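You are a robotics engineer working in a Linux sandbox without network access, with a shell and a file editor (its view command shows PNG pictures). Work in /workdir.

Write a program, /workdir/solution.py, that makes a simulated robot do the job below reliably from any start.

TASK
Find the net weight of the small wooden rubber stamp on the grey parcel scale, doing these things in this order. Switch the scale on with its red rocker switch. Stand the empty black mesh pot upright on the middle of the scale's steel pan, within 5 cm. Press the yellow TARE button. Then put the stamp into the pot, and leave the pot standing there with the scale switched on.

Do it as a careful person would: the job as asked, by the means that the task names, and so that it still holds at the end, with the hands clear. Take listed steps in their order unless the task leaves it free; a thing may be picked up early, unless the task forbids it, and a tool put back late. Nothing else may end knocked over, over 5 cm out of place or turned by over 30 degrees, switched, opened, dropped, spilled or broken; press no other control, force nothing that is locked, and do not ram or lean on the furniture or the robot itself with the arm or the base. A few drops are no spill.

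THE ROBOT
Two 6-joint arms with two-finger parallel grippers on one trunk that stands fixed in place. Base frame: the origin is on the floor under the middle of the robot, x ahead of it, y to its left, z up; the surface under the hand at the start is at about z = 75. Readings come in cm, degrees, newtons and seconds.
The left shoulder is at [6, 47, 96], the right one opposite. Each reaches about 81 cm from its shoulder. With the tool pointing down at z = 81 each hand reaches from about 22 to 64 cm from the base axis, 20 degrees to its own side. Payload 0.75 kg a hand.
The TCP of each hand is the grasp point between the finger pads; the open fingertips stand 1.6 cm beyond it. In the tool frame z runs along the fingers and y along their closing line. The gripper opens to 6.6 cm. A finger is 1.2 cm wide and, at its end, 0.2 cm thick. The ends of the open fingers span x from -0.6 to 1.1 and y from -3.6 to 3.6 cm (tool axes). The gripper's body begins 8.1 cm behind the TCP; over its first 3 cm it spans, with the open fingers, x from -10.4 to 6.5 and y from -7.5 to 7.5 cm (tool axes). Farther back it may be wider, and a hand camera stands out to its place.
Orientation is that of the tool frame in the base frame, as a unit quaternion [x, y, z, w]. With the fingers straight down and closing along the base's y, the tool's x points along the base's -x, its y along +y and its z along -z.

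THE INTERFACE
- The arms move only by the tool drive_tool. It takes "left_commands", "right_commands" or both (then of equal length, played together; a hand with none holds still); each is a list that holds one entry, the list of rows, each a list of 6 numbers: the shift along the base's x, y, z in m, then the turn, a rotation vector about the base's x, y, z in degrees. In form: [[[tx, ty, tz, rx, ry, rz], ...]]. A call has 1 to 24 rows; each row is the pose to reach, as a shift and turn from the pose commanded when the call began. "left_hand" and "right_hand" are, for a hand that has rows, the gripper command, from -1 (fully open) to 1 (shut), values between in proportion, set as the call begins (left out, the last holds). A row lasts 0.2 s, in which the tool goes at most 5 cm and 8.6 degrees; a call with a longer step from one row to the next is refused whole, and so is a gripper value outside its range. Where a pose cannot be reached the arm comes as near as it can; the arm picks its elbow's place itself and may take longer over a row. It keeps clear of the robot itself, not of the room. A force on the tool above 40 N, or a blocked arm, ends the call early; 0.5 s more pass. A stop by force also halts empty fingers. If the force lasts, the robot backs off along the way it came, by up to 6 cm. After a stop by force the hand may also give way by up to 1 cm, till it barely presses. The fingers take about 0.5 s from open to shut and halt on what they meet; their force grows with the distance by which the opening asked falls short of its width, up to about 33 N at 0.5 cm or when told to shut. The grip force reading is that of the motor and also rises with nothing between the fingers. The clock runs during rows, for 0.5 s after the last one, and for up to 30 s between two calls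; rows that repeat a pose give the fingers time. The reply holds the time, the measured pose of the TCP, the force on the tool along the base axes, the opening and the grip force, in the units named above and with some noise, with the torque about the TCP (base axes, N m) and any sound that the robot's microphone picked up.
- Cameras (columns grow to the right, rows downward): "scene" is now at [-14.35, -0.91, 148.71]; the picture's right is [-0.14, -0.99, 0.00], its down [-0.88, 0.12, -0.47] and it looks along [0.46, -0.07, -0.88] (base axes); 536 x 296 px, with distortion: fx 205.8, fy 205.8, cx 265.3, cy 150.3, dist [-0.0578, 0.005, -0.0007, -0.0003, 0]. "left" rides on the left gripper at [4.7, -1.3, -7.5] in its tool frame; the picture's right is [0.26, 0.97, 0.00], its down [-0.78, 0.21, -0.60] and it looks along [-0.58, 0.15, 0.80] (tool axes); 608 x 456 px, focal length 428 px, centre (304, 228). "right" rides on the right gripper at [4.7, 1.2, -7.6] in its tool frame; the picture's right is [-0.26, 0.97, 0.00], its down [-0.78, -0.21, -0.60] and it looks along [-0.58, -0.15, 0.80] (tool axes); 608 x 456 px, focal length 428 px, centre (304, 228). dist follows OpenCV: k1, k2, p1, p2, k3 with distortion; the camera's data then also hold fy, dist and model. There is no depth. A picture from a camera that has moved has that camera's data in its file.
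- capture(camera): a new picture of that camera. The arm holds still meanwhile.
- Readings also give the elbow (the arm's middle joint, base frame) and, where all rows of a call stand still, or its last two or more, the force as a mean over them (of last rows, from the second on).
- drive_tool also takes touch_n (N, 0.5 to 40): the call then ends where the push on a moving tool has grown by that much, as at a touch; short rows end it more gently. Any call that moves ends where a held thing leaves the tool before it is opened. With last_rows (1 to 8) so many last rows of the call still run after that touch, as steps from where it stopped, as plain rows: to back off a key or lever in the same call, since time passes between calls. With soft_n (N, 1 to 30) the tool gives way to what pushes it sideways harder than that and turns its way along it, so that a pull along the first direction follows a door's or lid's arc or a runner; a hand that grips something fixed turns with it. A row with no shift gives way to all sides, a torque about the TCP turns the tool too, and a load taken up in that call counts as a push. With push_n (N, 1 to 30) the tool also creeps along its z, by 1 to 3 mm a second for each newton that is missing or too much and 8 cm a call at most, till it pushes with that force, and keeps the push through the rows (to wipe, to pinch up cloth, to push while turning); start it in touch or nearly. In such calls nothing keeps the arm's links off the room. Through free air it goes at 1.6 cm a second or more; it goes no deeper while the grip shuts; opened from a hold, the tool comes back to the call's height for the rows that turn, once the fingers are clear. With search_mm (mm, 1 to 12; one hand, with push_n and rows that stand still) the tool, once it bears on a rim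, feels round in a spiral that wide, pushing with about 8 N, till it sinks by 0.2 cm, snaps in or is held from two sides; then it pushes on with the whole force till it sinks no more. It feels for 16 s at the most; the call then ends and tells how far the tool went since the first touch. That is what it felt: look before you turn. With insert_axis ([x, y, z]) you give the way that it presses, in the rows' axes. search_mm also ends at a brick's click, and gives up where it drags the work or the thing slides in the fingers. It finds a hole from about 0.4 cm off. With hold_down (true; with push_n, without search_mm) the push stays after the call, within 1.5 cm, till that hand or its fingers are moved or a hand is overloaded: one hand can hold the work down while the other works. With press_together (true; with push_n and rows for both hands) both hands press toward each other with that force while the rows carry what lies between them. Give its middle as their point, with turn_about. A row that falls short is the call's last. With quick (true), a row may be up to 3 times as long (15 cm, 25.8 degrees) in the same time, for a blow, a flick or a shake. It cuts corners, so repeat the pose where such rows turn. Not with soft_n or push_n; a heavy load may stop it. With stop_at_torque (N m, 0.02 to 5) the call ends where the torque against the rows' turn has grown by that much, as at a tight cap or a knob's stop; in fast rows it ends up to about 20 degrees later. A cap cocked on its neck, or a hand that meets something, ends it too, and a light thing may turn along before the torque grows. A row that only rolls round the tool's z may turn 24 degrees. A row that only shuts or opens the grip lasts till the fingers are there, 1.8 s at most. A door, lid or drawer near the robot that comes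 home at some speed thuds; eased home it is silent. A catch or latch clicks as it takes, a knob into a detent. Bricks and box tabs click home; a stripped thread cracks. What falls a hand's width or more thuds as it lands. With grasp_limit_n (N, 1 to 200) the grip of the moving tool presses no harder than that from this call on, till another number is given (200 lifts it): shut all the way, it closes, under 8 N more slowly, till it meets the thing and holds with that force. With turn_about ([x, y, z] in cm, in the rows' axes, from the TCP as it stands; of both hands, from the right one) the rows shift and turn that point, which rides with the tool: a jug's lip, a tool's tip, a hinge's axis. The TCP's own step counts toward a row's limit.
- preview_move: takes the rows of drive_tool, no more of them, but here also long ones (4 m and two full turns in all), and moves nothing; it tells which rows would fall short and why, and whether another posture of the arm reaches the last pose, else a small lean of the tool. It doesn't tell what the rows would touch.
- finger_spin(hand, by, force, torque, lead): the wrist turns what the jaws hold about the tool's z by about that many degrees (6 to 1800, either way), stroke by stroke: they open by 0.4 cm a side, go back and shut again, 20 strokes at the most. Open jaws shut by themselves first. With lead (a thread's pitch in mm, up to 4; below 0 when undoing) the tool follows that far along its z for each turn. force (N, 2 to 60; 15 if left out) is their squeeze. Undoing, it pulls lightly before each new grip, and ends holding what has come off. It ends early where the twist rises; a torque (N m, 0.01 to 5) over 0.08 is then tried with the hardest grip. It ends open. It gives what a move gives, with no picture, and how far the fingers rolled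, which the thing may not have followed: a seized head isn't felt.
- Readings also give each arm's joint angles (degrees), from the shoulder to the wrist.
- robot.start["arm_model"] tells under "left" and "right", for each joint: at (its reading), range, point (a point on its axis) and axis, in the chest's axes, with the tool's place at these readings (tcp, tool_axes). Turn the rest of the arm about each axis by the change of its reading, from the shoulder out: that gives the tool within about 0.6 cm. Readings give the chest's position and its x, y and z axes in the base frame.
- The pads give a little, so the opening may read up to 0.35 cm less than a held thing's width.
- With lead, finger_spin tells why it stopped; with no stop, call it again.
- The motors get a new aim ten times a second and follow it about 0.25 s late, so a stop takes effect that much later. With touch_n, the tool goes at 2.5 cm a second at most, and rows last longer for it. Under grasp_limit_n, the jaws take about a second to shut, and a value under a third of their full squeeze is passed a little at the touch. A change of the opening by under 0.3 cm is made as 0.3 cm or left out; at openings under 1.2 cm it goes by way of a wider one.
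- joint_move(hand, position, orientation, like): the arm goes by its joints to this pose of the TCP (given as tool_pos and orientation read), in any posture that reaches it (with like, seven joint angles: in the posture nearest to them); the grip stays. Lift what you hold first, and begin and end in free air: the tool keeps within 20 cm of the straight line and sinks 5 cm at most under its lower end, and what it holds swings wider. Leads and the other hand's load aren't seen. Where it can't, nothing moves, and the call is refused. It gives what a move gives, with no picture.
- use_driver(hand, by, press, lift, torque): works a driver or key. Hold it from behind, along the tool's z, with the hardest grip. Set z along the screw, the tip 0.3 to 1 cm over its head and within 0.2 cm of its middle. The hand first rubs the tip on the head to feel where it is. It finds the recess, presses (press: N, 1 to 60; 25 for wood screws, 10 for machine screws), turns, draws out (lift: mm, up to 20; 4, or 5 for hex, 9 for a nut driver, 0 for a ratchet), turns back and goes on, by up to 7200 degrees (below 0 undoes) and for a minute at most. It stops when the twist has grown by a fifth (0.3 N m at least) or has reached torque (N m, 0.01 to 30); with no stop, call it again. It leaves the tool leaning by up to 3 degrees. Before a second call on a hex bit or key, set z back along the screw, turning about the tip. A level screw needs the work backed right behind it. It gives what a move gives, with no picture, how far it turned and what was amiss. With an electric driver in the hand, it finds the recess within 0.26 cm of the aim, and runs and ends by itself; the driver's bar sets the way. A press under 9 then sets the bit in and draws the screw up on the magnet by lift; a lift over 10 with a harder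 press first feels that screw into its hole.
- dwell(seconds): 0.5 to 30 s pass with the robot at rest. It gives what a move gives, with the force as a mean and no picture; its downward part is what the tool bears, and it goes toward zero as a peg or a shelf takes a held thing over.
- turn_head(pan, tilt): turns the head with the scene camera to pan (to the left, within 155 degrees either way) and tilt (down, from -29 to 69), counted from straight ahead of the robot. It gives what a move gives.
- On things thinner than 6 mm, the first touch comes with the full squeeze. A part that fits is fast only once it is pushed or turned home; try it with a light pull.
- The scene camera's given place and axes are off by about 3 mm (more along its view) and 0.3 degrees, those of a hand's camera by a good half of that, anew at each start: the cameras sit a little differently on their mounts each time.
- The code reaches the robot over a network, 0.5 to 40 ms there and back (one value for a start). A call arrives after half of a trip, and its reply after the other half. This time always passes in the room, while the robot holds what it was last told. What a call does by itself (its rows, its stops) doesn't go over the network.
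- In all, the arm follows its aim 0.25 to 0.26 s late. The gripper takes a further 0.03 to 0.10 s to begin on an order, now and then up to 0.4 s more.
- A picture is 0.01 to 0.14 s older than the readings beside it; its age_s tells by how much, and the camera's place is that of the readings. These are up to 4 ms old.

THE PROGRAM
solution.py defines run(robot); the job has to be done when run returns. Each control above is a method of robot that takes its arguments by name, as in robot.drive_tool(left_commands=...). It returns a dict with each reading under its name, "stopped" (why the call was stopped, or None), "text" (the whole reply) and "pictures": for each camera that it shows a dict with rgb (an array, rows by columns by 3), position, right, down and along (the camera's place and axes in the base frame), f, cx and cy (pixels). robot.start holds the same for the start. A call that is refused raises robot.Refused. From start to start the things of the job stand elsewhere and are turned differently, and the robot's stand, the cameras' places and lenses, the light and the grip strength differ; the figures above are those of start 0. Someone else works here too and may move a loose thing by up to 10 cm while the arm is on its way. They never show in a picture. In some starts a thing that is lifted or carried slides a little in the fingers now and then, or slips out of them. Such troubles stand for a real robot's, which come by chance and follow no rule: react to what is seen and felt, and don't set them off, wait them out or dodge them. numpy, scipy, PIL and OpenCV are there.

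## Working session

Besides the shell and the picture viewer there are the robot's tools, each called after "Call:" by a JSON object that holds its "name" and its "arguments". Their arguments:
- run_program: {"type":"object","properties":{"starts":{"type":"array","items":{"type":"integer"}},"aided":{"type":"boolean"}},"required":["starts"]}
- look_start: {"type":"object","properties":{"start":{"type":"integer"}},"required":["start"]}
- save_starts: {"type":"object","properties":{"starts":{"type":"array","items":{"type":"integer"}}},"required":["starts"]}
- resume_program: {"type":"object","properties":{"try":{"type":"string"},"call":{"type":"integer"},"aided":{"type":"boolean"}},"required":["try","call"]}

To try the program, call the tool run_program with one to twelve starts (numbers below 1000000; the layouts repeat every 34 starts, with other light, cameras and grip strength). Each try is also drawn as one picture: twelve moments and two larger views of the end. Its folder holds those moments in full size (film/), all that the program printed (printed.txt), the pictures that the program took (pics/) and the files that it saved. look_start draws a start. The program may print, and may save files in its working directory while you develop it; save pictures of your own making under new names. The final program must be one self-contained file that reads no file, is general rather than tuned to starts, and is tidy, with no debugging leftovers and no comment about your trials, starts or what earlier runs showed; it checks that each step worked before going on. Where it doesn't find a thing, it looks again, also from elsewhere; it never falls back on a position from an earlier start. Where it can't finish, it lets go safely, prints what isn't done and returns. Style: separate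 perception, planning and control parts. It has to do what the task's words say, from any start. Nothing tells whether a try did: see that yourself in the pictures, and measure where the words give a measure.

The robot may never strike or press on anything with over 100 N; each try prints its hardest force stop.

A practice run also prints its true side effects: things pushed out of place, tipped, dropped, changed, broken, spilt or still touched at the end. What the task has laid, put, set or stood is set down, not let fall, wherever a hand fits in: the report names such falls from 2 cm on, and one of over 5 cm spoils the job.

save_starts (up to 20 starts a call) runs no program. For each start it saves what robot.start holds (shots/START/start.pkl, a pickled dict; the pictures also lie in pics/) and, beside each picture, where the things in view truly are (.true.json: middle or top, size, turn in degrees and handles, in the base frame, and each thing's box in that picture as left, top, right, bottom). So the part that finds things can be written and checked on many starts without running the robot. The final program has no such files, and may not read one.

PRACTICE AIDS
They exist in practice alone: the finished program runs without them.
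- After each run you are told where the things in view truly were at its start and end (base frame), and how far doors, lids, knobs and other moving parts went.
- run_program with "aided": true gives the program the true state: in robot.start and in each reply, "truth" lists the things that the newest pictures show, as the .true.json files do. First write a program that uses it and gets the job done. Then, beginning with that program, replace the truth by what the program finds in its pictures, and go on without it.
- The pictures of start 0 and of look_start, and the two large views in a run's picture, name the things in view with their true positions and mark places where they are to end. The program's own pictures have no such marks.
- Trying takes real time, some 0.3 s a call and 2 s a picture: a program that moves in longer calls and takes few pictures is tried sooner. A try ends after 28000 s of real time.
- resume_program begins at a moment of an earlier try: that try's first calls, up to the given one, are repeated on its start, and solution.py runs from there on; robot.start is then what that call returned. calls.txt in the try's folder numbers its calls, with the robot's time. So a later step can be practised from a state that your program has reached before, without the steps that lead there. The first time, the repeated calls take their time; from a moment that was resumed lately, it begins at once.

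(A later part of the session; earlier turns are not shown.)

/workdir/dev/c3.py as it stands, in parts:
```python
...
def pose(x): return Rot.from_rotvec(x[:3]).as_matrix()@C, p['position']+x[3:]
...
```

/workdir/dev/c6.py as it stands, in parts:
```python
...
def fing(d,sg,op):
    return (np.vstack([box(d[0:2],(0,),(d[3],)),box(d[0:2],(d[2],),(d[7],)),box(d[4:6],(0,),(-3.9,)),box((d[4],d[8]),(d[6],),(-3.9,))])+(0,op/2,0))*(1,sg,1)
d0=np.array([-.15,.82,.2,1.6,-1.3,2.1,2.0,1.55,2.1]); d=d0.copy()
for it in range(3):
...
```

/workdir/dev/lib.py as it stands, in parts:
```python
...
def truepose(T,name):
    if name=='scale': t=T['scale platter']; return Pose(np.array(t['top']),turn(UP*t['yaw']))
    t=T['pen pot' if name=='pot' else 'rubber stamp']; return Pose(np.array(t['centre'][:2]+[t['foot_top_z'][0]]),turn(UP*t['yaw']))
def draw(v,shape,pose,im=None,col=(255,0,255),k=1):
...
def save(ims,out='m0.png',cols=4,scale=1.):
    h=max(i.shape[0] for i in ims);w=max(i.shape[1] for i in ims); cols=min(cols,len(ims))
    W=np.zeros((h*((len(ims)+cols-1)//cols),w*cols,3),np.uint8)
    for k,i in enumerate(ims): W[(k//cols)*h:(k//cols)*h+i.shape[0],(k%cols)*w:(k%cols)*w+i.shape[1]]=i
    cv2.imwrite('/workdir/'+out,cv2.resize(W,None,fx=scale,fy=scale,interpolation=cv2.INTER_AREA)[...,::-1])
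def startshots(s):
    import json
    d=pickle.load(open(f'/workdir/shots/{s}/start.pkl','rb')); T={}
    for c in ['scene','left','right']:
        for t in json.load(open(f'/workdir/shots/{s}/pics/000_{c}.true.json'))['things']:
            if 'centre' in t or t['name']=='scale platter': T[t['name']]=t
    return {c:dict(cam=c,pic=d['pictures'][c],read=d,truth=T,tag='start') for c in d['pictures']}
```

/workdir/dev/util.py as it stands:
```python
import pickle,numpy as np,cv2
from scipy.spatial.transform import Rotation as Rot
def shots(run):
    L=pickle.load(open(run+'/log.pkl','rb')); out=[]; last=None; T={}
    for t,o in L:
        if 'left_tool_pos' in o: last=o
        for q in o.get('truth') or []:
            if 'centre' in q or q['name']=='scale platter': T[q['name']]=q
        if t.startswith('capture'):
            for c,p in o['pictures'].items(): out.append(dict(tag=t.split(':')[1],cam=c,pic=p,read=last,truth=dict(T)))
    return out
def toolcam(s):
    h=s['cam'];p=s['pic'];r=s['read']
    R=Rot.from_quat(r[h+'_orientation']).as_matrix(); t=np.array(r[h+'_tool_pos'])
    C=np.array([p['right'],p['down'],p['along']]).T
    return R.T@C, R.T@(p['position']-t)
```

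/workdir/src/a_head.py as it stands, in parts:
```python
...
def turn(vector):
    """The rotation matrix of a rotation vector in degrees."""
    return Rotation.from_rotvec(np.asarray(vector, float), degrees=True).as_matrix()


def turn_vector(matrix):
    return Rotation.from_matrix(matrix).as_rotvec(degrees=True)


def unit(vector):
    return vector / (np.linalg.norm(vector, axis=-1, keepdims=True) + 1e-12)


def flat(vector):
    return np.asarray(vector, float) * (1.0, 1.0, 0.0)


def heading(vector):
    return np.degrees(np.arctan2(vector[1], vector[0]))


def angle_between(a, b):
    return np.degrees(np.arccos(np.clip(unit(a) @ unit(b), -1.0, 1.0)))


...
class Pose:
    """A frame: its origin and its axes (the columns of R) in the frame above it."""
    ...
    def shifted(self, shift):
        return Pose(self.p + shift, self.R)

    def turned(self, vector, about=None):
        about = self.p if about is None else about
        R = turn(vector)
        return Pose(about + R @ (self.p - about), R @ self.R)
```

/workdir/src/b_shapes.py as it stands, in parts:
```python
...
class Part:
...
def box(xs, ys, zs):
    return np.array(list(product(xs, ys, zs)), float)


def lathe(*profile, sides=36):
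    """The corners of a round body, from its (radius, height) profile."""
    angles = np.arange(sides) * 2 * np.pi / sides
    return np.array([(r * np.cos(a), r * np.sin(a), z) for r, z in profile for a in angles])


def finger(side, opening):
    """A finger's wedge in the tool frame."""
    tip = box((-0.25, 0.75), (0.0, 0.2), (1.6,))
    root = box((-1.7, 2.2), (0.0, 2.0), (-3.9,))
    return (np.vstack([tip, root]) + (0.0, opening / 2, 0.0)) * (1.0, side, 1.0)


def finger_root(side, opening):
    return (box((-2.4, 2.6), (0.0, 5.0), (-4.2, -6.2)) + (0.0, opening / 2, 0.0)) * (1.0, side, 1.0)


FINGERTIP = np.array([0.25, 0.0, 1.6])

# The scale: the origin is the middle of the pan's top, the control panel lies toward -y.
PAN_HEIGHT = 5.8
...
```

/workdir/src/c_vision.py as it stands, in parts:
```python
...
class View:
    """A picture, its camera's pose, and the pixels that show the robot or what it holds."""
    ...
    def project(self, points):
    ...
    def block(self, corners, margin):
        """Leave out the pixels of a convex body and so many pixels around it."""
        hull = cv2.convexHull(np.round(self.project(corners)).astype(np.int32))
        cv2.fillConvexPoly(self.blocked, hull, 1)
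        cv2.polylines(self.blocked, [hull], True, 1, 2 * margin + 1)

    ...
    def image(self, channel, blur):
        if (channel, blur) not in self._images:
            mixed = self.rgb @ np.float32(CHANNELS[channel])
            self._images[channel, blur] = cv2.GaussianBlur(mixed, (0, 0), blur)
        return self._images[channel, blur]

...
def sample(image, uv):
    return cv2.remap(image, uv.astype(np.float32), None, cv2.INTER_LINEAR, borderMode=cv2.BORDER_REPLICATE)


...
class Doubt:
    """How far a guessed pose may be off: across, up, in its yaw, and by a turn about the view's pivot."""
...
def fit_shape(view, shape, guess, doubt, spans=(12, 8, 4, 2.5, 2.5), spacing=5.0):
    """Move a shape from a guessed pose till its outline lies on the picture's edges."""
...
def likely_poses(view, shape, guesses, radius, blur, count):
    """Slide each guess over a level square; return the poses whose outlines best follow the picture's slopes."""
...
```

View /workdir/m0.png

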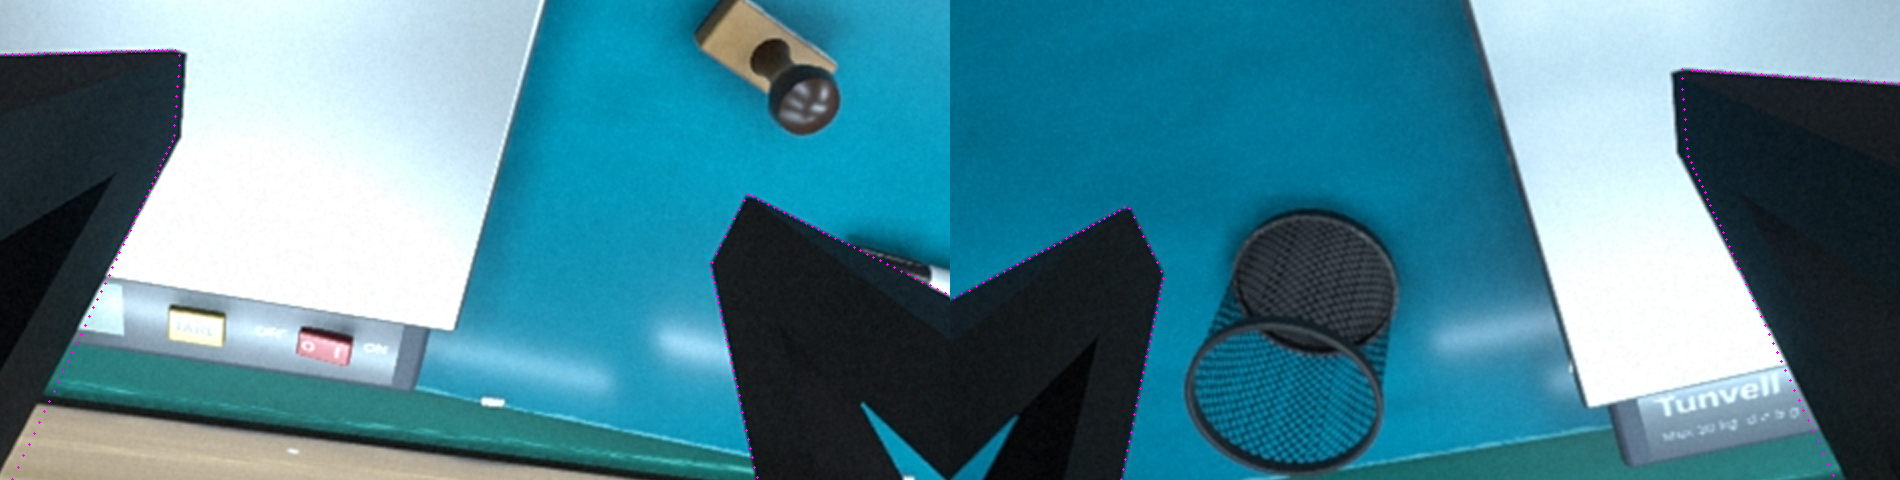

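```bash
cd /workdir; python3 - <<'E'
s=open('dev/c6.py').read()
s=s.replace("box(d[0:2],(0,),(d[3],)),box(d[0:2],(d[2],),(d[7],)),box(d[4:6],(0,),(-3.9,)),box((d[4],d[8]),(d[6],),(-3.9,))","box(d[0:2],(d[7],d[2]),(d[3],)),box(d[4:6],(d[8],d[6]),(-3.9,))")
s=s.replace("2.0,1.55,2.1])","2.0,0,.2])")
open('dev/c6.py','w').write(s)
E
python3 dev/c6.py | tail -4
```

```text
[-0.12  0.87  0.18  1.59 -2.05  1.97  2.59  0.    0.52] 0.2509719815711606 scores [0.92 0.93 0.93 0.98 0.99]
left [ 0.05 -0.08  0.02] [0.15 0.1  0.17] [0.38 0.28 0.38]
right [-0.04  0.   -0.03] [0.14 0.1  0.17] [0.33 0.25 0.37]
[array([-0.14, -0.12,  0.01]), array([-0.13, -0.11,  0.04]), array([-0.14, -0.13,  0.06]), array([ 0.06, -0.13,  0.12]), array([ 0.06, -0.13,  0.12]), array([ 0.06, -0.13,  0.12])]
```

```bash
cd /workdir; python3 - <<'E'
s=open('src/b_shapes.py').read()
s=s.replace('''    tip = box((-0.25, 0.75), (0.0, 0.2), (1.6,))
    root = box((-1.7, 2.2), (0.0, 2.0), (-3.9,))''','''    tip = box((-0.12, 0.87), (0.0, 0.18), (1.6,))
    root = box((-2.05, 1.97), (0.52, 2.59), (-3.9,))''')
s=s.replace("box((-2.4, 2.6), (0.0, 5.0), (-4.2, -6.2))","box((-2.8, 2.7), (0.5, 5.0), (-4.0, -6.2))")
s=s.replace("FINGERTIP = np.array([0.25, 0.0, 1.6])","FINGERTIP = np.array([0.3, 0.0, 1.6])")
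s=s[:s.index("# The scale:")]+'''# The scale: the origin is the middle of the pan's top, the control panel lies toward -x, -y.
PAN_HEIGHT = 5.8
PAN_HALF = np.array([18.8, 13.3])
ROCKER = np.array([12.7, -16.35, -0.85])
TARE = np.array([6.25, -16.35, -1.0])
DISPLAY = box((-7.47, 2.55), (-17.97, -14.74), (-1.46,))
HOUSING = box((-19.0, 19.0), (-19.6, 13.4), (-PAN_HEIGHT, -1.5))
PAN = Part("pan", box((-PAN_HALF[0], PAN_HALF[0]), (-PAN_HALF[1], PAN_HALF[1]), (0.0,)), "steel", 0.3)


def scale_shape(switched_on):
    rocker = box((-1.38, 1.38), (-0.78, 0.78), (0.0, -0.35)) @ turn((0, 8 if switched_on else -8, 0)).T
    return (PAN,
            Part("rocker", ROCKER + rocker, "red"),
            Part("tare", TARE + box((-1.4, 1.4), (-1.0, 1.0), (0.0, -0.15)), "yellow"),
            Part("display", DISPLAY, "light"))


# The pot and the stamp: the origin is the middle of the foot.
POT_HEIGHT, POT_RADIUS, POT_FLOOR = 9.8, 4.0, 0.4
POT = (
    Part("rim", lathe((POT_RADIUS, POT_HEIGHT), (POT_RADIUS, 9.3)), "dark", solid=False),
    Part("foot", lathe((3.88, 0.0), (3.88, 1.05)), "dark", 0.7),
)
KNOB_HEIGHT, KNOB_RADIUS = 6.2, 1.3
STAMP = (
    Part("block", box((-2.9, 2.9), (-1.25, 1.25), (0.4, 1.9)), "wood"),
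    Part("neck", lathe((0.8, 1.9), (0.6, 4.25), sides=12)),
    Part("knob", lathe((0.63, 4.25), (KNOB_RADIUS, KNOB_HEIGHT), (1.16, 7.1), (0.55, 7.45), sides=24), "dark"),
)


'''.replace("toward -x, -y","toward -y")
open('src/b_shapes.py','w').write(s)
E
cat > dev/c7.py <<'E'
from lib import *
import time
def sview(s):
    v=View(s['pic']); r=s['read']
    for h in('left','right'):
        T=Pose(np.array(r[h+'_tool_pos']),Rot.from_quat(r[h+'_orientation']).as_matrix())
        v.block(T(box((-3,3),(-6,6),(2,-9))),1); v.block(T(box((-10,6.5),(-7.5,7.5),(-8,-13))),1)
    return v
ims=[]
for k in range(24):
    s=startshots(k)['scene']; v=sview(s); t0=time.time()
    c=likely_poses(v,[PAN],[Pose(np.array([48,0,80.8]),turn(UP*a)) for a in range(0,180,4)],25,1.5,2)
    f=max([fit_shape(v,[PAN],q,Doubt(2,.3,4,0),spans=(5,3,2),spacing=3) for q in c],key=lambda f:f.score)
    g=truepose(s['truth'],'scale')
    F=[fit_shape(v,scale_shape(False),f.pose.turned(UP*a),Doubt(.1,.1,.2,0),spans=(2,),spacing=3) for a in(0,180)]
    F.sort(key=lambda f:abs(turn_vector(f.pose.R@g.R.T)[2]))
    def con(p):
        out=[]
        for part in scale_shape(False)[1:]:
            c=part.corners.mean(0); im=v.image(part.channel,.6)
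            val=lambda P: sample(im,v.project(p(P))[None]).mean()
            out.append(val(c+(part.corners-c)*.4)-val(c+box((-1,1),(0,),(0,))*(np.ptp(part.corners[:,0])/2+1.)))
        return np.round(out)
    o=f"{k} scale {F[0].pose.p-g.p} {turn_vector(F[0].pose.R@g.R.T)[2]:.1f} {f.score:.2f} {con(F[0].pose)} {con(F[1].pose)}"
    im=draw(v,scale_shape(False),F[0].pose)
    for name,shape,yaws in(('pot',POT,[0]),('stamp',STAMP,range(0,180,20))):
        g=truepose(s['truth'],name); c=[]
        for y in(-45,-15,15,45): c+=likely_poses(v,shape,[Pose(np.array([45,y,75.]),turn(UP*a)) for a in yaws],20,.8,2)
        F=sorted([fit_shape(v,shape,q,Doubt(.7,.1,15,0),spans=(2,2),spacing=1.5) for q in c],key=lambda f:-f.score)
        f=F[0]; o+=f" | {name} {(f.pose.p-g.p)[:2]} {f.score:.2f} {max(q.score for q in F if np.linalg.norm(q.pose.p-f.pose.p)>3):.2f}"
        im=draw(v,shape,f.pose,im)
    print(o,'%.1f'%(time.time()-t0)); ims.append(im)
save(ims,cols=4,scale=.8)
E
python3 dev/c7.py
```

```text
0 scale [-0.22 -0.37  0.03] 0.2 1.00 [64. 58. 87.] [ 3.  3. -1.] | pot [-0.15 -0.68] 1.00 0.50 | stamp [-0.07 -0.32] 1.00 0.64 1.9
1 scale [ 0.13 -0.26  0.02] -0.8 1.00 [42. 46. 69.] [-1.  1. 22.] | pot [ 0.14 -0.39] 0.80 0.48 | stamp [ 0.47 -0.17] 0.97 0.62 2.5
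2 scale [-0.27 -0.34 -0.03] 0.1 1.00 [50. 89. 50.] [45.  1. -1.] | pot [-0.21 -0.2 ] 0.83 0.66 | stamp [-15.13 -15.21] 0.64 0.52 2.5
3 scale [-0.31  0.45 -0.07] 0.3 0.95 [37. 30. 60.] [-0. -0.  1.] | pot [-0.38  0.67] 0.76 0.43 | stamp [-0.47  0.28] 0.97 0.61 2.9
4 scale [ 0.14  0.43 -0.01] -0.1 1.00 [45. 77. 82.] [-1.  0. 18.] | pot [0.33 0.28] 0.83 0.62 | stamp [0.3  0.32] 0.98 0.62 2.2
5 scale [ 0.12 -0.2   0.03] -1.1 1.00 [37. 60. 53.] [ 2. -6. 11.] | pot [ 0.23 -0.15] 0.82 0.60 | stamp [ 0.54 -0.16] 1.00 0.74 2.2
6 scale [-0.47  0.56 -0.2 ] 0.6 1.00 [56. 62. 74.] [  2.   1. -53.] | pot [-0.51  0.66] 1.00 0.69 | stamp [-0.17  0.12] 1.00 0.62 1.9
7 scale [ 0.24 -0.07  0.  ] -0.3 0.99 [46. 84. 66.] [21. -1. -0.] | pot [-24.78  43.02] 0.67 0.60 | stamp [-15.45 -15.83] 0.66 0.65 1.9
8 scale [ 0.08  0.42 -0.01] -0.7 1.00 [64. 70. 82.] [23. -1.  0.] | pot [0.17 0.54] 0.72 0.60 | stamp [0.35 0.41] 1.00 0.63 2.3
9 scale [-0.09  0.67 -0.  ] 0.1 1.00 [56. 62. 95.] [ 2. -1. -3.] | pot [-0.29  0.64] 0.92 0.45 | stamp [0.22 0.56] 1.00 0.57 2.4
10 scale [-0.39 -0.33  0.01] 0.8 1.00 [57. 49. 91.] [ 3. -1.  3.] | pot [-10.75  53.6 ] 0.49 0.42 | stamp [-0.61 -0.37] 0.97 0.47 2.3
11 scale [ 0.15  0.54 -0.01] -0.4 1.00 [ 49.  42. 105.] [ -7.  -1. -20.] | pot [-0.15  0.47] 0.60 0.46 | stamp [0.27 0.62] 0.93 0.56 2.4
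12 scale [-1.75  5.55 -0.21] 1.1 0.82 [  3.   6. -36.] [ 1.  2. 17.] | pot [-1.19  0.34] 0.80 0.52 | stamp [-0.46 -0.33] 1.00 0.56 2.2
13 scale [-0.77  0.75  0.04] -0.1 1.00 [ 91.  93. 117.] [-0.  1.  6.] | pot [-0.84  0.66] 0.79 0.53 | stamp [-0.57  0.95] 1.00 0.65 2.3
14 scale [-0.38 -0.14 -0.03] -0.5 1.00 [ 93.  85. 112.] [-16. -12.  33.] | pot [-0.61 -0.08] 0.81 0.49 | stamp [-0.07 -0.37] 0.95 0.68 2.1
15 scale [ 0.22 -0.5  -0.21] 0.7 1.00 [59. 41. 52.] [ 0. -1. -7.] | pot [ 0.35 -0.48] 0.81 0.45 | stamp [ 0.15 -0.78] 1.00 0.68 3.3
16 scale [ 0.53  0.32 -0.2 ] -0.4 1.00 [48. 48. 61.] [7. 3. 7.] | pot [0.62 0.1 ] 0.82 0.51 | stamp [0.6  0.63] 1.00 0.68 2.3
17 scale [-0.83 -0.1  -0.  ] -0.6 0.99 [ 91.  86. 124.] [ 8. 10. 48.] | pot [-0.51 -0.14] 0.84 0.47 | stamp [-0.69 -0.31] 1.00 0.65 2.3
18 scale [-0.18  0.34 -0.01] -0.1 1.00 [74. 67. 97.] [-2. -1. 15.] | pot [-23.86  45.09] 0.46 0.44 | stamp [-0.11  0.43] 1.00 0.66 2.2
19 scale [ 0.3   0.54 -0.01] -0.6 1.00 [23. 48. 77.] [ 1. -2. -4.] | pot [0.03 0.56] 0.76 0.58 | stamp [0.67 0.56] 1.00 0.66 2.0
20 scale [ 0.33  0.6  -0.04] -0.1 1.00 [61. 50. 98.] [4. 0. 3.] | pot [0.35 0.28] 0.82 0.45 | stamp [0.29 0.61] 1.00 0.65 2.2
21 scale [ 0.12 -0.31 -0.03] 0.0 1.00 [27. 52. 64.] [  2.   1. -10.] | pot [ 0.21 -0.35] 0.82 0.51 | stamp [ 0.57 -0.06] 0.88 0.65 2.4
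22 scale [-0.15  0.67  0.02] 0.1 1.00 [63. 60. 82.] [ 3. -6.  6.] | pot [0.03 0.49] 0.81 0.46 | stamp [-0.14  0.74] 0.97 0.60 3.1
23 scale [-0.78  0.06 -0.23] -0.2 1.00 [29. 41. 53.] [ -2.   4. -30.] | pot [-0.94  0.35] 0.78 0.43 | stamp [-0.81 -0.35] 1.00 0.54 2.6
```

```bash
cd /workdir
cat > src/d_plan.py <<'E'
# ---------------------------------------------------------------------------------------------
# Planning
# ---------------------------------------------------------------------------------------------

class Kinematics:
    """An arm of waist, shoulder, elbow and a three-axis wrist, measured from the robot's own model."""

    def __init__(self, model, chest):
        points = chest(model["point"])
        self.shoulder = points[1]
        self.upper_arm = np.linalg.norm(points[3] - points[1])
        self.forearm = np.linalg.norm(points[5] - points[3])
        self.hand = np.linalg.norm(chest(model["tcp"]) - points[5])

    def forearm_frame(self, waist, shoulder, elbow):
        """The wrist's place, with z along the forearm and y along the elbow's axis."""
        upper, lower = (turn(UP * waist) @ turn((0, pitch, 0)) for pitch in (shoulder, shoulder + elbow))
        return Pose(self.shoulder + self.upper_arm * upper[:, 2] + self.forearm * lower[:, 2], lower)

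    def pose(self, joints):
        wrist = Rotation.from_euler("ZYZ", joints[3:], degrees=True).as_matrix()
        return self.forearm_frame(*joints[:3]) @ Pose(self.hand * wrist[:, 2], wrist)

    def stretch(self, pose):
        """The distance from the shoulder to the wrist that a tool pose asks for."""
        return np.linalg.norm(pose((0, 0, -self.hand)) - self.shoulder)

    def joints(self, pose):
        """The joint angles for a tool pose, elbow up. A roll of 0 has the camera toward the shoulder."""
        span = pose((0, 0, -self.hand)) - self.shoulder
        a, b, c = self.upper_arm, self.forearm, np.linalg.norm(span)
        elbow = np.degrees(np.arccos(np.clip((c * c - a * a - b * b) / (2 * a * b), -1, 1)))
        lift = np.degrees(np.arccos(np.clip((a * a + c * c - b * b) / (2 * a * c), -1, 1)))
        arm = heading(span), angle_between(span, UP) - lift, elbow
        w = self.forearm_frame(*arm).R.T @ pose.R
        return np.array([*arm, heading(w[:, 2]), angle_between(w[:, 2], UP), heading((-w[2, 0], w[2, 1]))])


E
cat > dev/e3.py <<'E'
import pickle
def run(robot):
    st=robot.start; h='left'
    K=Kinematics(st['arm_model'][h],Pose(np.array(st['chest position']),np.array(st['chest axes']).T))
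    def meas(o): return Pose(np.array(o[h+'_tool_pos']),Rotation.from_quat(o[h+'_orientation']).as_matrix())
    state=dict(cmd=meas(st)); log=[]
    def tr(p,tilt,roll):
        return turn(UP*heading(p-K.shoulder))@turn((0,180-tilt,0))@turn(UP*roll)
    def go(goal,hold=1,**k):
        c=state['cmd']; d=goal.p-c.p; w=turn_vector(goal.R@c.R.T)
        n=int(max(1,np.ceil(max(np.linalg.norm(d)/3,np.linalg.norm(w)/7))))
        o=robot.drive_tool(left_commands=[[list(np.r_[d/100,w]*min(1,(i+1)/n)) for i in range(n+hold)]],**k)
        state['cmd']=goal; log.append((goal.p,goal.R,o)); return o
    rng=np.random.default_rng(0)
    robot.drive_tool(right_commands=[[[0,-0.02*i,0,0,0,0] for i in range(1,12)]])
    p=np.array([40.,25,98]); go(Pose(p,tr(p,10,60))); go(Pose(p,tr(p,20,160)))
    for c,tilt in((np.array([38.,28,92]),20),(np.array([48.,5,92]),28)):
        for amp in(3,.5):
            p=c
            for i in range(14):
                p=c+rng.uniform(-amp,amp,3)*[.7,.7,1]
                go(Pose(p,tr(c,tilt,160)),hold=i%2*2)
        o=robot.dwell(seconds=3); log.append((state['cmd'].p,state['cmd'].R,o))
    d=unit(flat(p-K.shoulder))
    o=robot.preview_move(left_commands=[[list(np.r_[d*0.004*i,0,0,0]) for i in range(1,25)]]); print(o['text'])
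    print([round(K.stretch(state['cmd'].shifted(d*.4*i)),2) for i in range(1,25)])
    pickle.dump((st,log),open('log.pkl','wb'))
E
cat src/*.py dev/e3.py > solution.py
```

```text
(no output)
```

Call:
{"name": "run_program", "arguments": {"starts": [3,8], "aided": true}}

```text
start 3: the program ran to its end; ended at 77 s after 62 calls; force stops 0; side effects: none; picture: runs/006_start3/film.png
truly, at the start (base frame, cm): scale switch middle [49.5, 7.7, 79.5], turned to -8.0 degrees (shut -8.0, open 8.0); pen pot middle [43.3, -43.9, 79.9], turned 84.0 degrees; scale platter top [33.0, -4.9, 80.8], turned 89.0 degrees; tare button middle [49.5, 1.2, 79.5], slid to -0.0 (shut 0.0, open 0.3); rubber stamp middle [37.6, 25.7, 78.7], turned 141.0 degrees; pen pot top [43.3, -43.9, 75.4], turned 84.0 degrees; parcel scale middle [36.0, -4.9, 77.9], turned 89.0 degrees
truly, at the end (base frame, cm): scale switch middle [49.5, 7.7, 79.5], turned to -8.0 degrees (shut -8.0, open 8.0); pen pot middle [43.3, -43.9, 79.9], turned 84.0 degrees; scale platter top [33.0, -4.9, 80.8], turned 89.0 degrees; tare button middle [49.5, 1.2, 79.5], slid to -0.0 (shut 0.0, open 0.3); rubber stamp middle [37.6, 25.7, 78.7], turned 141.0 degrees; pen pot top [43.3, -43.9, 75.4], turned 84.0 degrees; parcel scale middle [36.0, -4.9, 77.9], turned 89.0 degrees; pressure roller middle [78.7, -12.2, 78.3], turned to 0.0 degrees (shut 0.0, open 360.0); tape dispenser middle [82.2, -17.3, 78.3], turned -90.0 degrees; marker pen middle [40.0, 45.0, 75.9], turned -90.0 degrees; used tape roll middle [82.0, -20.0, 78.3], turned -90.0 degrees; tape hub middle [82.0, -20.0, 77.6], turned to 0.0 degrees (shut 0.0, open 360.0); sleeve offcut middle [65.4, 42.7, 75.6], turned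 -90.0 degrees
truly, parts that move: scale switch turns from -8 (shut) to 8 (open) degrees: -8 at the start, -8 to -8 on the way, -8 at the end; tare button slides from 0 (shut) to 3 (open) mm: -0 at the start, -0 to -0 on the way, -0 at the end; pressure roller turns from 0 (shut) to 360 (open) degrees: 0 at the start, 0 to 0 on the way, 0 at the end; tape hub turns from 0 (shut) to 360 (open) degrees: 0 at the start, 0 to 0 on the way, 0 at the end
left hand would fall short: row 22, 23, 24 (row 22: the arm is stretched; short by 0.5 cm and 0.0 degrees; no clear posture reaches the last pose from here; it does with the tool turned by [-13.0, -27.0, 4.0] degrees about the base axes)
[np.float64(52.36), np.float64(52.74), np.float64(53.13), np.float64(53.51), np.float64(53.9), np.float64(54.29), np.float64(54.67), np.float64(55.06), np.float64(55.45), np.float64(55.83), np.float64(56.22), np.float64(56.61), np.float64(57.0), np.float64(57.39), np.float64(57.77), np.float64(58.16), np.float64(58.55), np.float64(58.94), np.float64(59.33), np.float64(59.72), np.float64(60.1), np.float64(60.49), np.float64(60.88), np.float64(61.27)]

start 8: the program ran to its end; ended at 76 s after 62 calls; force stops 0; side effects: none; picture: runs/006_start8/film.png
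truly, at the start (base frame, cm): scale switch middle [25.6, 7.6, 79.5], turned to -8.0 degrees (shut -8.0, open 8.0); pen pot middle [45.3, -42.1, 79.9], turned 73.0 degrees; scale platter top [39.5, -7.7, 80.8], turned -175.0 degrees; tare button middle [32.0, 8.2, 79.5], slid to -0.0 (shut 0.0, open 0.3); rubber stamp middle [40.4, 25.9, 78.7], turned -143.0 degrees; parcel scale middle [39.3, -4.7, 77.9], turned -175.0 degrees; sleeve snippet middle [55.8, 23.6, 75.1], turned -90.0 degrees
truly, at the end (base frame, cm): scale switch middle [25.6, 7.6, 79.5], turned to -8.0 degrees (shut -8.0, open 8.0); pen pot middle [45.3, -42.1, 79.9], turned 73.0 degrees; scale platter top [39.5, -7.7, 80.8], turned -175.0 degrees; tare button middle [32.0, 8.2, 79.5], slid to -0.0 (shut 0.0, open 0.3); rubber stamp middle [40.4, 25.9, 78.7], turned -143.0 degrees; parcel scale middle [39.3, -4.7, 77.9], turned -175.0 degrees; sleeve snippet middle [55.8, 23.6, 75.1], turned -90.0 degrees; pressure roller middle [78.7, -12.2, 78.3], turned to 0.0 degrees (shut 0.0, open 360.0); marker pen middle [40.0, 45.0, 75.9], turned -90.0 degrees; tape dispenser middle [82.2, -17.3, 78.3], turned -90.0 degrees; sleeve offcut middle [58.5, -54.7, 74.7], turned -90.0 degrees; sleeve offcut middle [57.9, -58.9, 74.7], turned -90.0 degrees; sleeve offcut middle [58.2, -59.8, 75.0], turned -89.0 degrees; sleeve offcut middle [65.4, 42.7, 75.6], turned -90.0 degrees; sleeve offcut middle [55.5, -66.0, 75.1], turned -90.0 degrees; used tape roll middle [82.0, -20.0, 78.3], turned -90.0 degrees
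truly, parts that move: scale switch turns from -8 (shut) to 8 (open) degrees: -8 at the start, -8 to -8 on the way, -8 at the end; tare button slides from 0 (shut) to 3 (open) mm: -0 at the start, -0 to -0 on the way, -0 at the end; pressure roller turns from 0 (shut) to 360 (open) degrees: 0 at the start, 0 to 0 on the way, 0 at the end; tape hub turns from 0 (shut) to 360 (open) degrees: 0 at the start, 0 to 0 on the way, 0 at the end
left hand would fall short: row 22, 23, 24 (row 22: the arm is stretched; short by 0.5 cm and 0.0 degrees; no clear posture reaches the last pose from here; it does with the tool turned by [-13.0, -27.0, 4.0] degrees about the base axes)
[np.float64(52.32), np.float64(52.71), np.float64(53.09), np.float64(53.48), np.float64(53.87), np.float64(54.25), np.float64(54.64), np.float64(55.03), np.float64(55.41), np.float64(55.8), np.float64(56.19), np.float64(56.58), np.float64(56.96), np.float64(57.35), np.float64(57.74), np.float64(58.13), np.float64(58.51), np.float64(58.9), np.float64(59.29), np.float64(59.68), np.float64(60.07), np.float64(60.46), np.float64(60.85), np.float64(61.24)]
```

```bash
cd /workdir; cat > dev/c8.py <<'E'
from lib import *
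import matplotlib
E
cat > dev/c8.py <<'E'
from lib import *
for run in('006_start3','006_start8'):
    st,log=pickle.load(open(f'runs/{run}/log.pkl','rb')); h='left'
    K=Kinematics(st['arm_model'][h],Pose(np.array(st['chest position']),np.array(st['chest axes']).T))
    prev=None; D=[];Lg=[]
    for p,R,o in log:
        m=Pose(np.array(o[h+'_tool_pos']),Rot.from_quat(o[h+'_orientation']).as_matrix())
        qc=K.joints(Pose(p,R)); qm=K.joints(m)
        assert np.linalg.norm(K.pose(qc).p-p)<1e-6 and np.abs(K.pose(qc).R-R).max()<1e-6
        if prev is not None:
            D.append(qm-prev);Lg.append(qc-qm)
            if run[-1]=='3' and (len(D)%30 in range(10,21) or len(D)==30): print('dq',qm-prev,'lag',qc-qm,m.p-p,o['left_wrist_force'])
        prev=qm
    D=np.array(D);Lg=np.array(Lg)
    print(qm,o['left_joint angles'])
    for sl in(slice(1,29),slice(30,58)):
      for j in range(6):
        d=D[sl,j];l=Lg[sl,j]; th=.12
        print(run,j,'up %.2f+-%.2f (%d) down %.2f+-%.2f (%d)'%(l[d>th].mean(),l[d>th].std(),(d>th).sum(),l[d<-th].mean(),l[d<-th].std(),(d<-th).sum()), 'range %.2f %.2f'%(l.min(),l.max()))
E
python3 dev/c8.py 2>/dev/null
```

```text
dq [ 0.25  1.18 -7.12 -0.31  4.48  0.58] lag [ 0.65  0.5   1.32 -1.43 -3.55  1.42] [-0.4   0.19  0.71] [-10.0, 5.8, -4.0]
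dq [ 3.53  2.91  0.04 -1.55 -3.15  4.36] lag [ 0.51  0.7   2.07 -1.62 -4.27  1.55] [-0.16  0.12  1.18] [0.8, -2.2, 6.6]
dq [-2.7   2.17  3.89  1.4  -6.04 -3.87] lag [ 0.14  1.    2.07 -1.44 -4.64  1.35] [-0.01  0.27  1.28] [2.0, -0.4, 5.6]
dq [ 0.58  0.06  0.06 -0.39  1.27  1.06] lag [ 0.6  -0.53  1.43 -1.64 -3.86  1.74] [-0.4   0.19  0.02] [0.7, -1.3, -7.4]
dq [ 1.53 -5.99 -0.71 -0.69  6.94  1.9 ] lag [ 0.7  -1.06  1.52 -1.67 -3.63  1.84] [-0.35  0.15 -0.18] [-0.4, -1.6, -8.2]
dq [-2.35  1.95  3.21  1.04 -6.94 -3.03] lag [ 0.29  1.02  1.8  -1.35 -4.23  1.29] [-0.12  0.22  1.17] [1.9, 0.0, 7.4]
dq [-0.16  0.5  -1.78  0.19  1.59 -0.26] lag [ 0.42  0.82  1.05 -1.53 -3.59  1.51] [-0.39  0.33  0.72] [-9.3, 7.1, -1.9]
dq [-0.    0.23 -0.95 -0.02  0.72  0.02] lag [ 0.5   0.72  1.32 -1.55 -3.77  1.59] [-0.33  0.25  0.8 ] [-9.5, 6.3, -2.6]
dq [-0.01 -0.02  0.44 -0.06  0.2   0.01] lag [ 0.66 -0.65  2.15 -1.57 -3.85  1.77] [-0.06 -0.02  0.37] [9.1, -5.8, -1.3]
dq [ 0.08  0.03  0.65  0.06 -1.05  0.04] lag [ 0.73  0.23  2.06 -1.72 -4.27  1.95] [-0.17  0.02  0.83] [3.4, -4.3, 4.8]
dq [-0.36  0.02 -0.29 -0.07  0.34 -0.32] lag [ 0.33  0.35  1.31 -1.23 -3.71  1.24] [-0.32  0.28  0.55] [-6.4, 5.5, -4.5]
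dq [0. 0. 0. 0. 0. 0.] lag [ 0.47 -0.25  2.   -1.54 -4.26  1.55] [-0.17  0.18  0.5 ] [4.6, -2.4, -0.7]
dq [-0.1  -0.09  3.68  0.25 -5.88 -0.49] lag [ 0.28  0.17  2.13 -1.48 -4.17  1.43] [-0.07  0.19  0.88] [2.5, -1.5, 6.6]
dq [  1.39   2.72 -14.43  -1.06  12.     2.3 ] lag [ 0.69 -0.42  1.88 -1.65 -3.63  1.6 ] [-0.45  0.08  0.26] [-14.1, 14.2, -3.5]
dq [ -0.8   -1.32  15.2    0.72 -11.89  -1.43] lag [ 0.25 -1.94  1.94 -1.56 -4.17  1.39] [-0.29  0.47 -1.32] [14.5, -13.3, -2.2]
dq [ -0.54  -0.13 -11.67   0.01  10.71  -0.18] lag [ 0.36 -1.18  1.71 -1.35 -3.59  1.08] [-0.29  0.32 -0.63] [-6.5, 7.8, -4.5]
dq [-0.08  3.7  -0.17  0.23 -4.47 -0.26] lag [ 0.61 -0.1   2.15 -1.66 -4.18  1.51] [-0.36  0.09  0.67] [-1.2, -0.1, 4.6]
dq [ 0.62  0.02  0.67 -0.23  0.45  0.57] lag [ 0.65 -2.03  2.5  -1.87 -3.74  1.84] [-0.26  0.01 -1.03] [10.3, -12.0, -1.6]
dq [ 0.06 -0.64  1.14 -0.13  0.02  0.21] lag [ 0.45 -2.61  2.64 -1.65 -3.82  1.44] [-0.15  0.12 -1.54] [14.1, -15.2, -3.7]
dq [ 0.08  0.04 -0.09 -0.13  0.15  0.14] lag [ 0.65 -1.94  2.03 -1.71 -3.97  1.68] [-0.49  0.18 -1.28] [-3.9, 2.1, -5.3]
dq [ 0.04 -0.16  0.06  0.06 -0.    0.01] lag [ 0.53 -2.64  2.78 -1.71 -3.93  1.56] [-0.18  0.05 -1.5 ] [14.3, -14.5, -2.6]
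dq [ 0.06 -0.01 -0.61 -0.17  0.55  0.16] lag [ 0.52 -1.59  1.72 -1.58 -3.86  1.47] [-0.47  0.3  -1.1 ] [-5.8, 4.2, -6.6]
dq [ 0.05 -0.02  0.9   0.03 -0.73  0.01] lag [ 0.54 -2.18  2.68 -1.66 -4.38  1.55] [-0.31  0.14 -1.16] [13.2, -14.4, 0.6]
[-45.56  45.78  60.13   1.66  50.13 158.45] [45.5, 34.5, 0.0, 71.4, -1.6, 50.1, -158.5]
006_start3 0 up 0.71+-0.10 (12) down 0.29+-0.12 (7) range 0.14 0.83
006_start3 1 up 0.87+-0.21 (11) down -0.86+-0.18 (6) range -1.08 1.33
006_start3 2 up 2.00+-0.29 (11) down 1.37+-0.22 (12) range 1.05 2.41
006_start3 3 up -1.43+-0.17 (6) down -1.70+-0.16 (10) range -2.09 -1.12
006_start3 4 up -3.78+-0.19 (14) down -4.45+-0.27 (12) range -5.14 -3.55
006_start3 5 up 1.81+-0.20 (11) down 1.39+-0.21 (9) range 0.92 2.21
006_start3 0 up 0.60+-0.05 (6) down 0.28+-0.05 (9) range 0.18 0.69
006_start3 1 up -0.28+-0.12 (5) down -2.33+-0.41 (11) range -2.64 0.17
006_start3 2 up 2.47+-0.25 (12) down 1.84+-0.13 (13) range 1.64 2.83
006_start3 3 up -1.47+-0.11 (8) down -1.74+-0.14 (9) range -2.01 -1.31
006_start3 4 up -3.81+-0.11 (13) down -4.23+-0.13 (12) range -4.53 -3.59
006_start3 5 up 1.63+-0.20 (12) down 1.26+-0.15 (9) range 1.06 2.00
[-45.37  45.5   60.51   1.28  50.01 158.68] [45.3, 34.3, 0.0, 71.6, -1.2, 50.0, -158.9]
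006_start8 0 up 0.75+-0.17 (14) down 0.44+-0.22 (5) range 0.18 1.19
006_start8 1 up 0.88+-0.28 (10) down -1.00+-0.24 (4) range -1.25 1.34
006_start8 2 up 1.81+-0.27 (11) down 1.12+-0.22 (11) range 0.86 2.26
006_start8 3 up -1.58+-0.15 (7) down -1.74+-0.23 (11) range -2.26 -1.26
006_start8 4 up -3.59+-0.20 (12) down -4.08+-0.28 (11) range -4.48 -3.20
006_start8 5 up 1.91+-0.34 (15) down 1.79+-0.30 (8) range 1.22 2.64
006_start8 0 up 0.46+-0.09 (6) down 0.18+-0.15 (10) range -0.08 0.59
006_start8 1 up -0.19+-0.15 (5) down -2.23+-0.41 (10) range -2.78 0.32
006_start8 2 up 2.39+-0.39 (13) down 1.56+-0.30 (13) range 1.00 3.01
006_start8 3 up -1.25+-0.31 (10) down -1.42+-0.39 (7) range -2.33 -0.81
006_start8 4 up -3.56+-0.14 (13) down -4.03+-0.24 (12) range -4.43 -3.31
006_start8 5 up 1.26+-0.31 (9) down 1.03+-0.32 (11) range 0.52 2.07
```

```bash
cd /workdir; cat > dev/c9.py <<'E'
from lib import *
L=pickle.load(open('runs/005_start2/log.pkl','rb')); st=L[0][1]
for i,h in((2,'left'),(18,'left'),(57,'right'),(73,'right')):
    K=Kinematics(st['arm_model'][h],Pose(np.array(st['chest position']),np.array(st['chest axes']).T)); o=L[i][1]
    m=Pose(np.array(o[h+'_tool_pos']),Rot.from_quat(o[h+'_orientation']).as_matrix())
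    print(K.stretch(m),K.joints(m),o[h+'_joint angles'],K.upper_arm+K.forearm)
st,log=pickle.load(open(f'runs/006_start3/log.pkl','rb')); h='left'
K=Kinematics(st['arm_model'][h],Pose(np.array(st['chest position']),np.array(st['chest axes']).T))
for p,R,o in log[:4]:
    m=Pose(np.array(o[h+'_tool_pos']),Rot.from_quat(o[h+'_orientation']).as_matrix())
    print(K.joints(Pose(p,R))-K.joints(m),m.p-p,turn_vector(m.R@R.T),[l for l in o['text'].split('\n') if not l.startswith(('left_','right_','chest','head'))])
E
python3 dev/c9.py
```

```text
60.55131486043286 [-52.5   64.44   3.65  -1.72 120.08  -9.33] [52.5, 53.5, 0.0, 14.3, 1.7, 120.4, 9.2] 60.582025770693676
60.48664643028574 [-53.36  69.37   6.43   0.03 113.95   0.61] [53.4, 58.7, 0.0, 16.6, 0.0, 114.6, -0.6] 60.582025770693676
60.52502215244261 [ 52.24  64.87   5.23   0.08 119.6    0.48] [52.3, 53.7, 0.0, 16.3, 0.1, 119.7, 0.4] 60.588136339695154
60.623261728406504 [ 52.69  70.03   0.    -0.04 120.23   0.01] [52.7, 57.8, 0.0, 13.2, 0.0, 119.2, 0.0] 60.588136339695154
[-0.76 -1.71  2.22  1.54 -3.43 -1.01] [-0.03  0.06 -0.14] [0.42 3.18 0.11] ['time: 6.3', "left joints allow a turn about the tool's z of: [110.0, -230.0]"]
[ 0.63 -1.6   2.55 -1.41 -4.25  1.27] [-0.1   0.02 -0.04] [2.6  2.23 0.2 ] ['time: 10.0', "left joints allow a turn about the tool's z of: [10.0, -330.0]"]
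[ 0.66  0.82  2.41 -1.68 -5.14  1.66] [-0.11 -0.    1.28] [1.77 1.11 0.06] ['time: 11.3', "left joints allow a turn about the tool's z of: [20.0, -330.0]"]
[ 0.82 -0.9   2.31 -1.64 -4.07  1.76] [-0.1  -0.03  0.35] [2.16 1.78 0.19] ['time: 12.9', "left joints allow a turn about the tool's z of: [10.0, -330.0]"]
```

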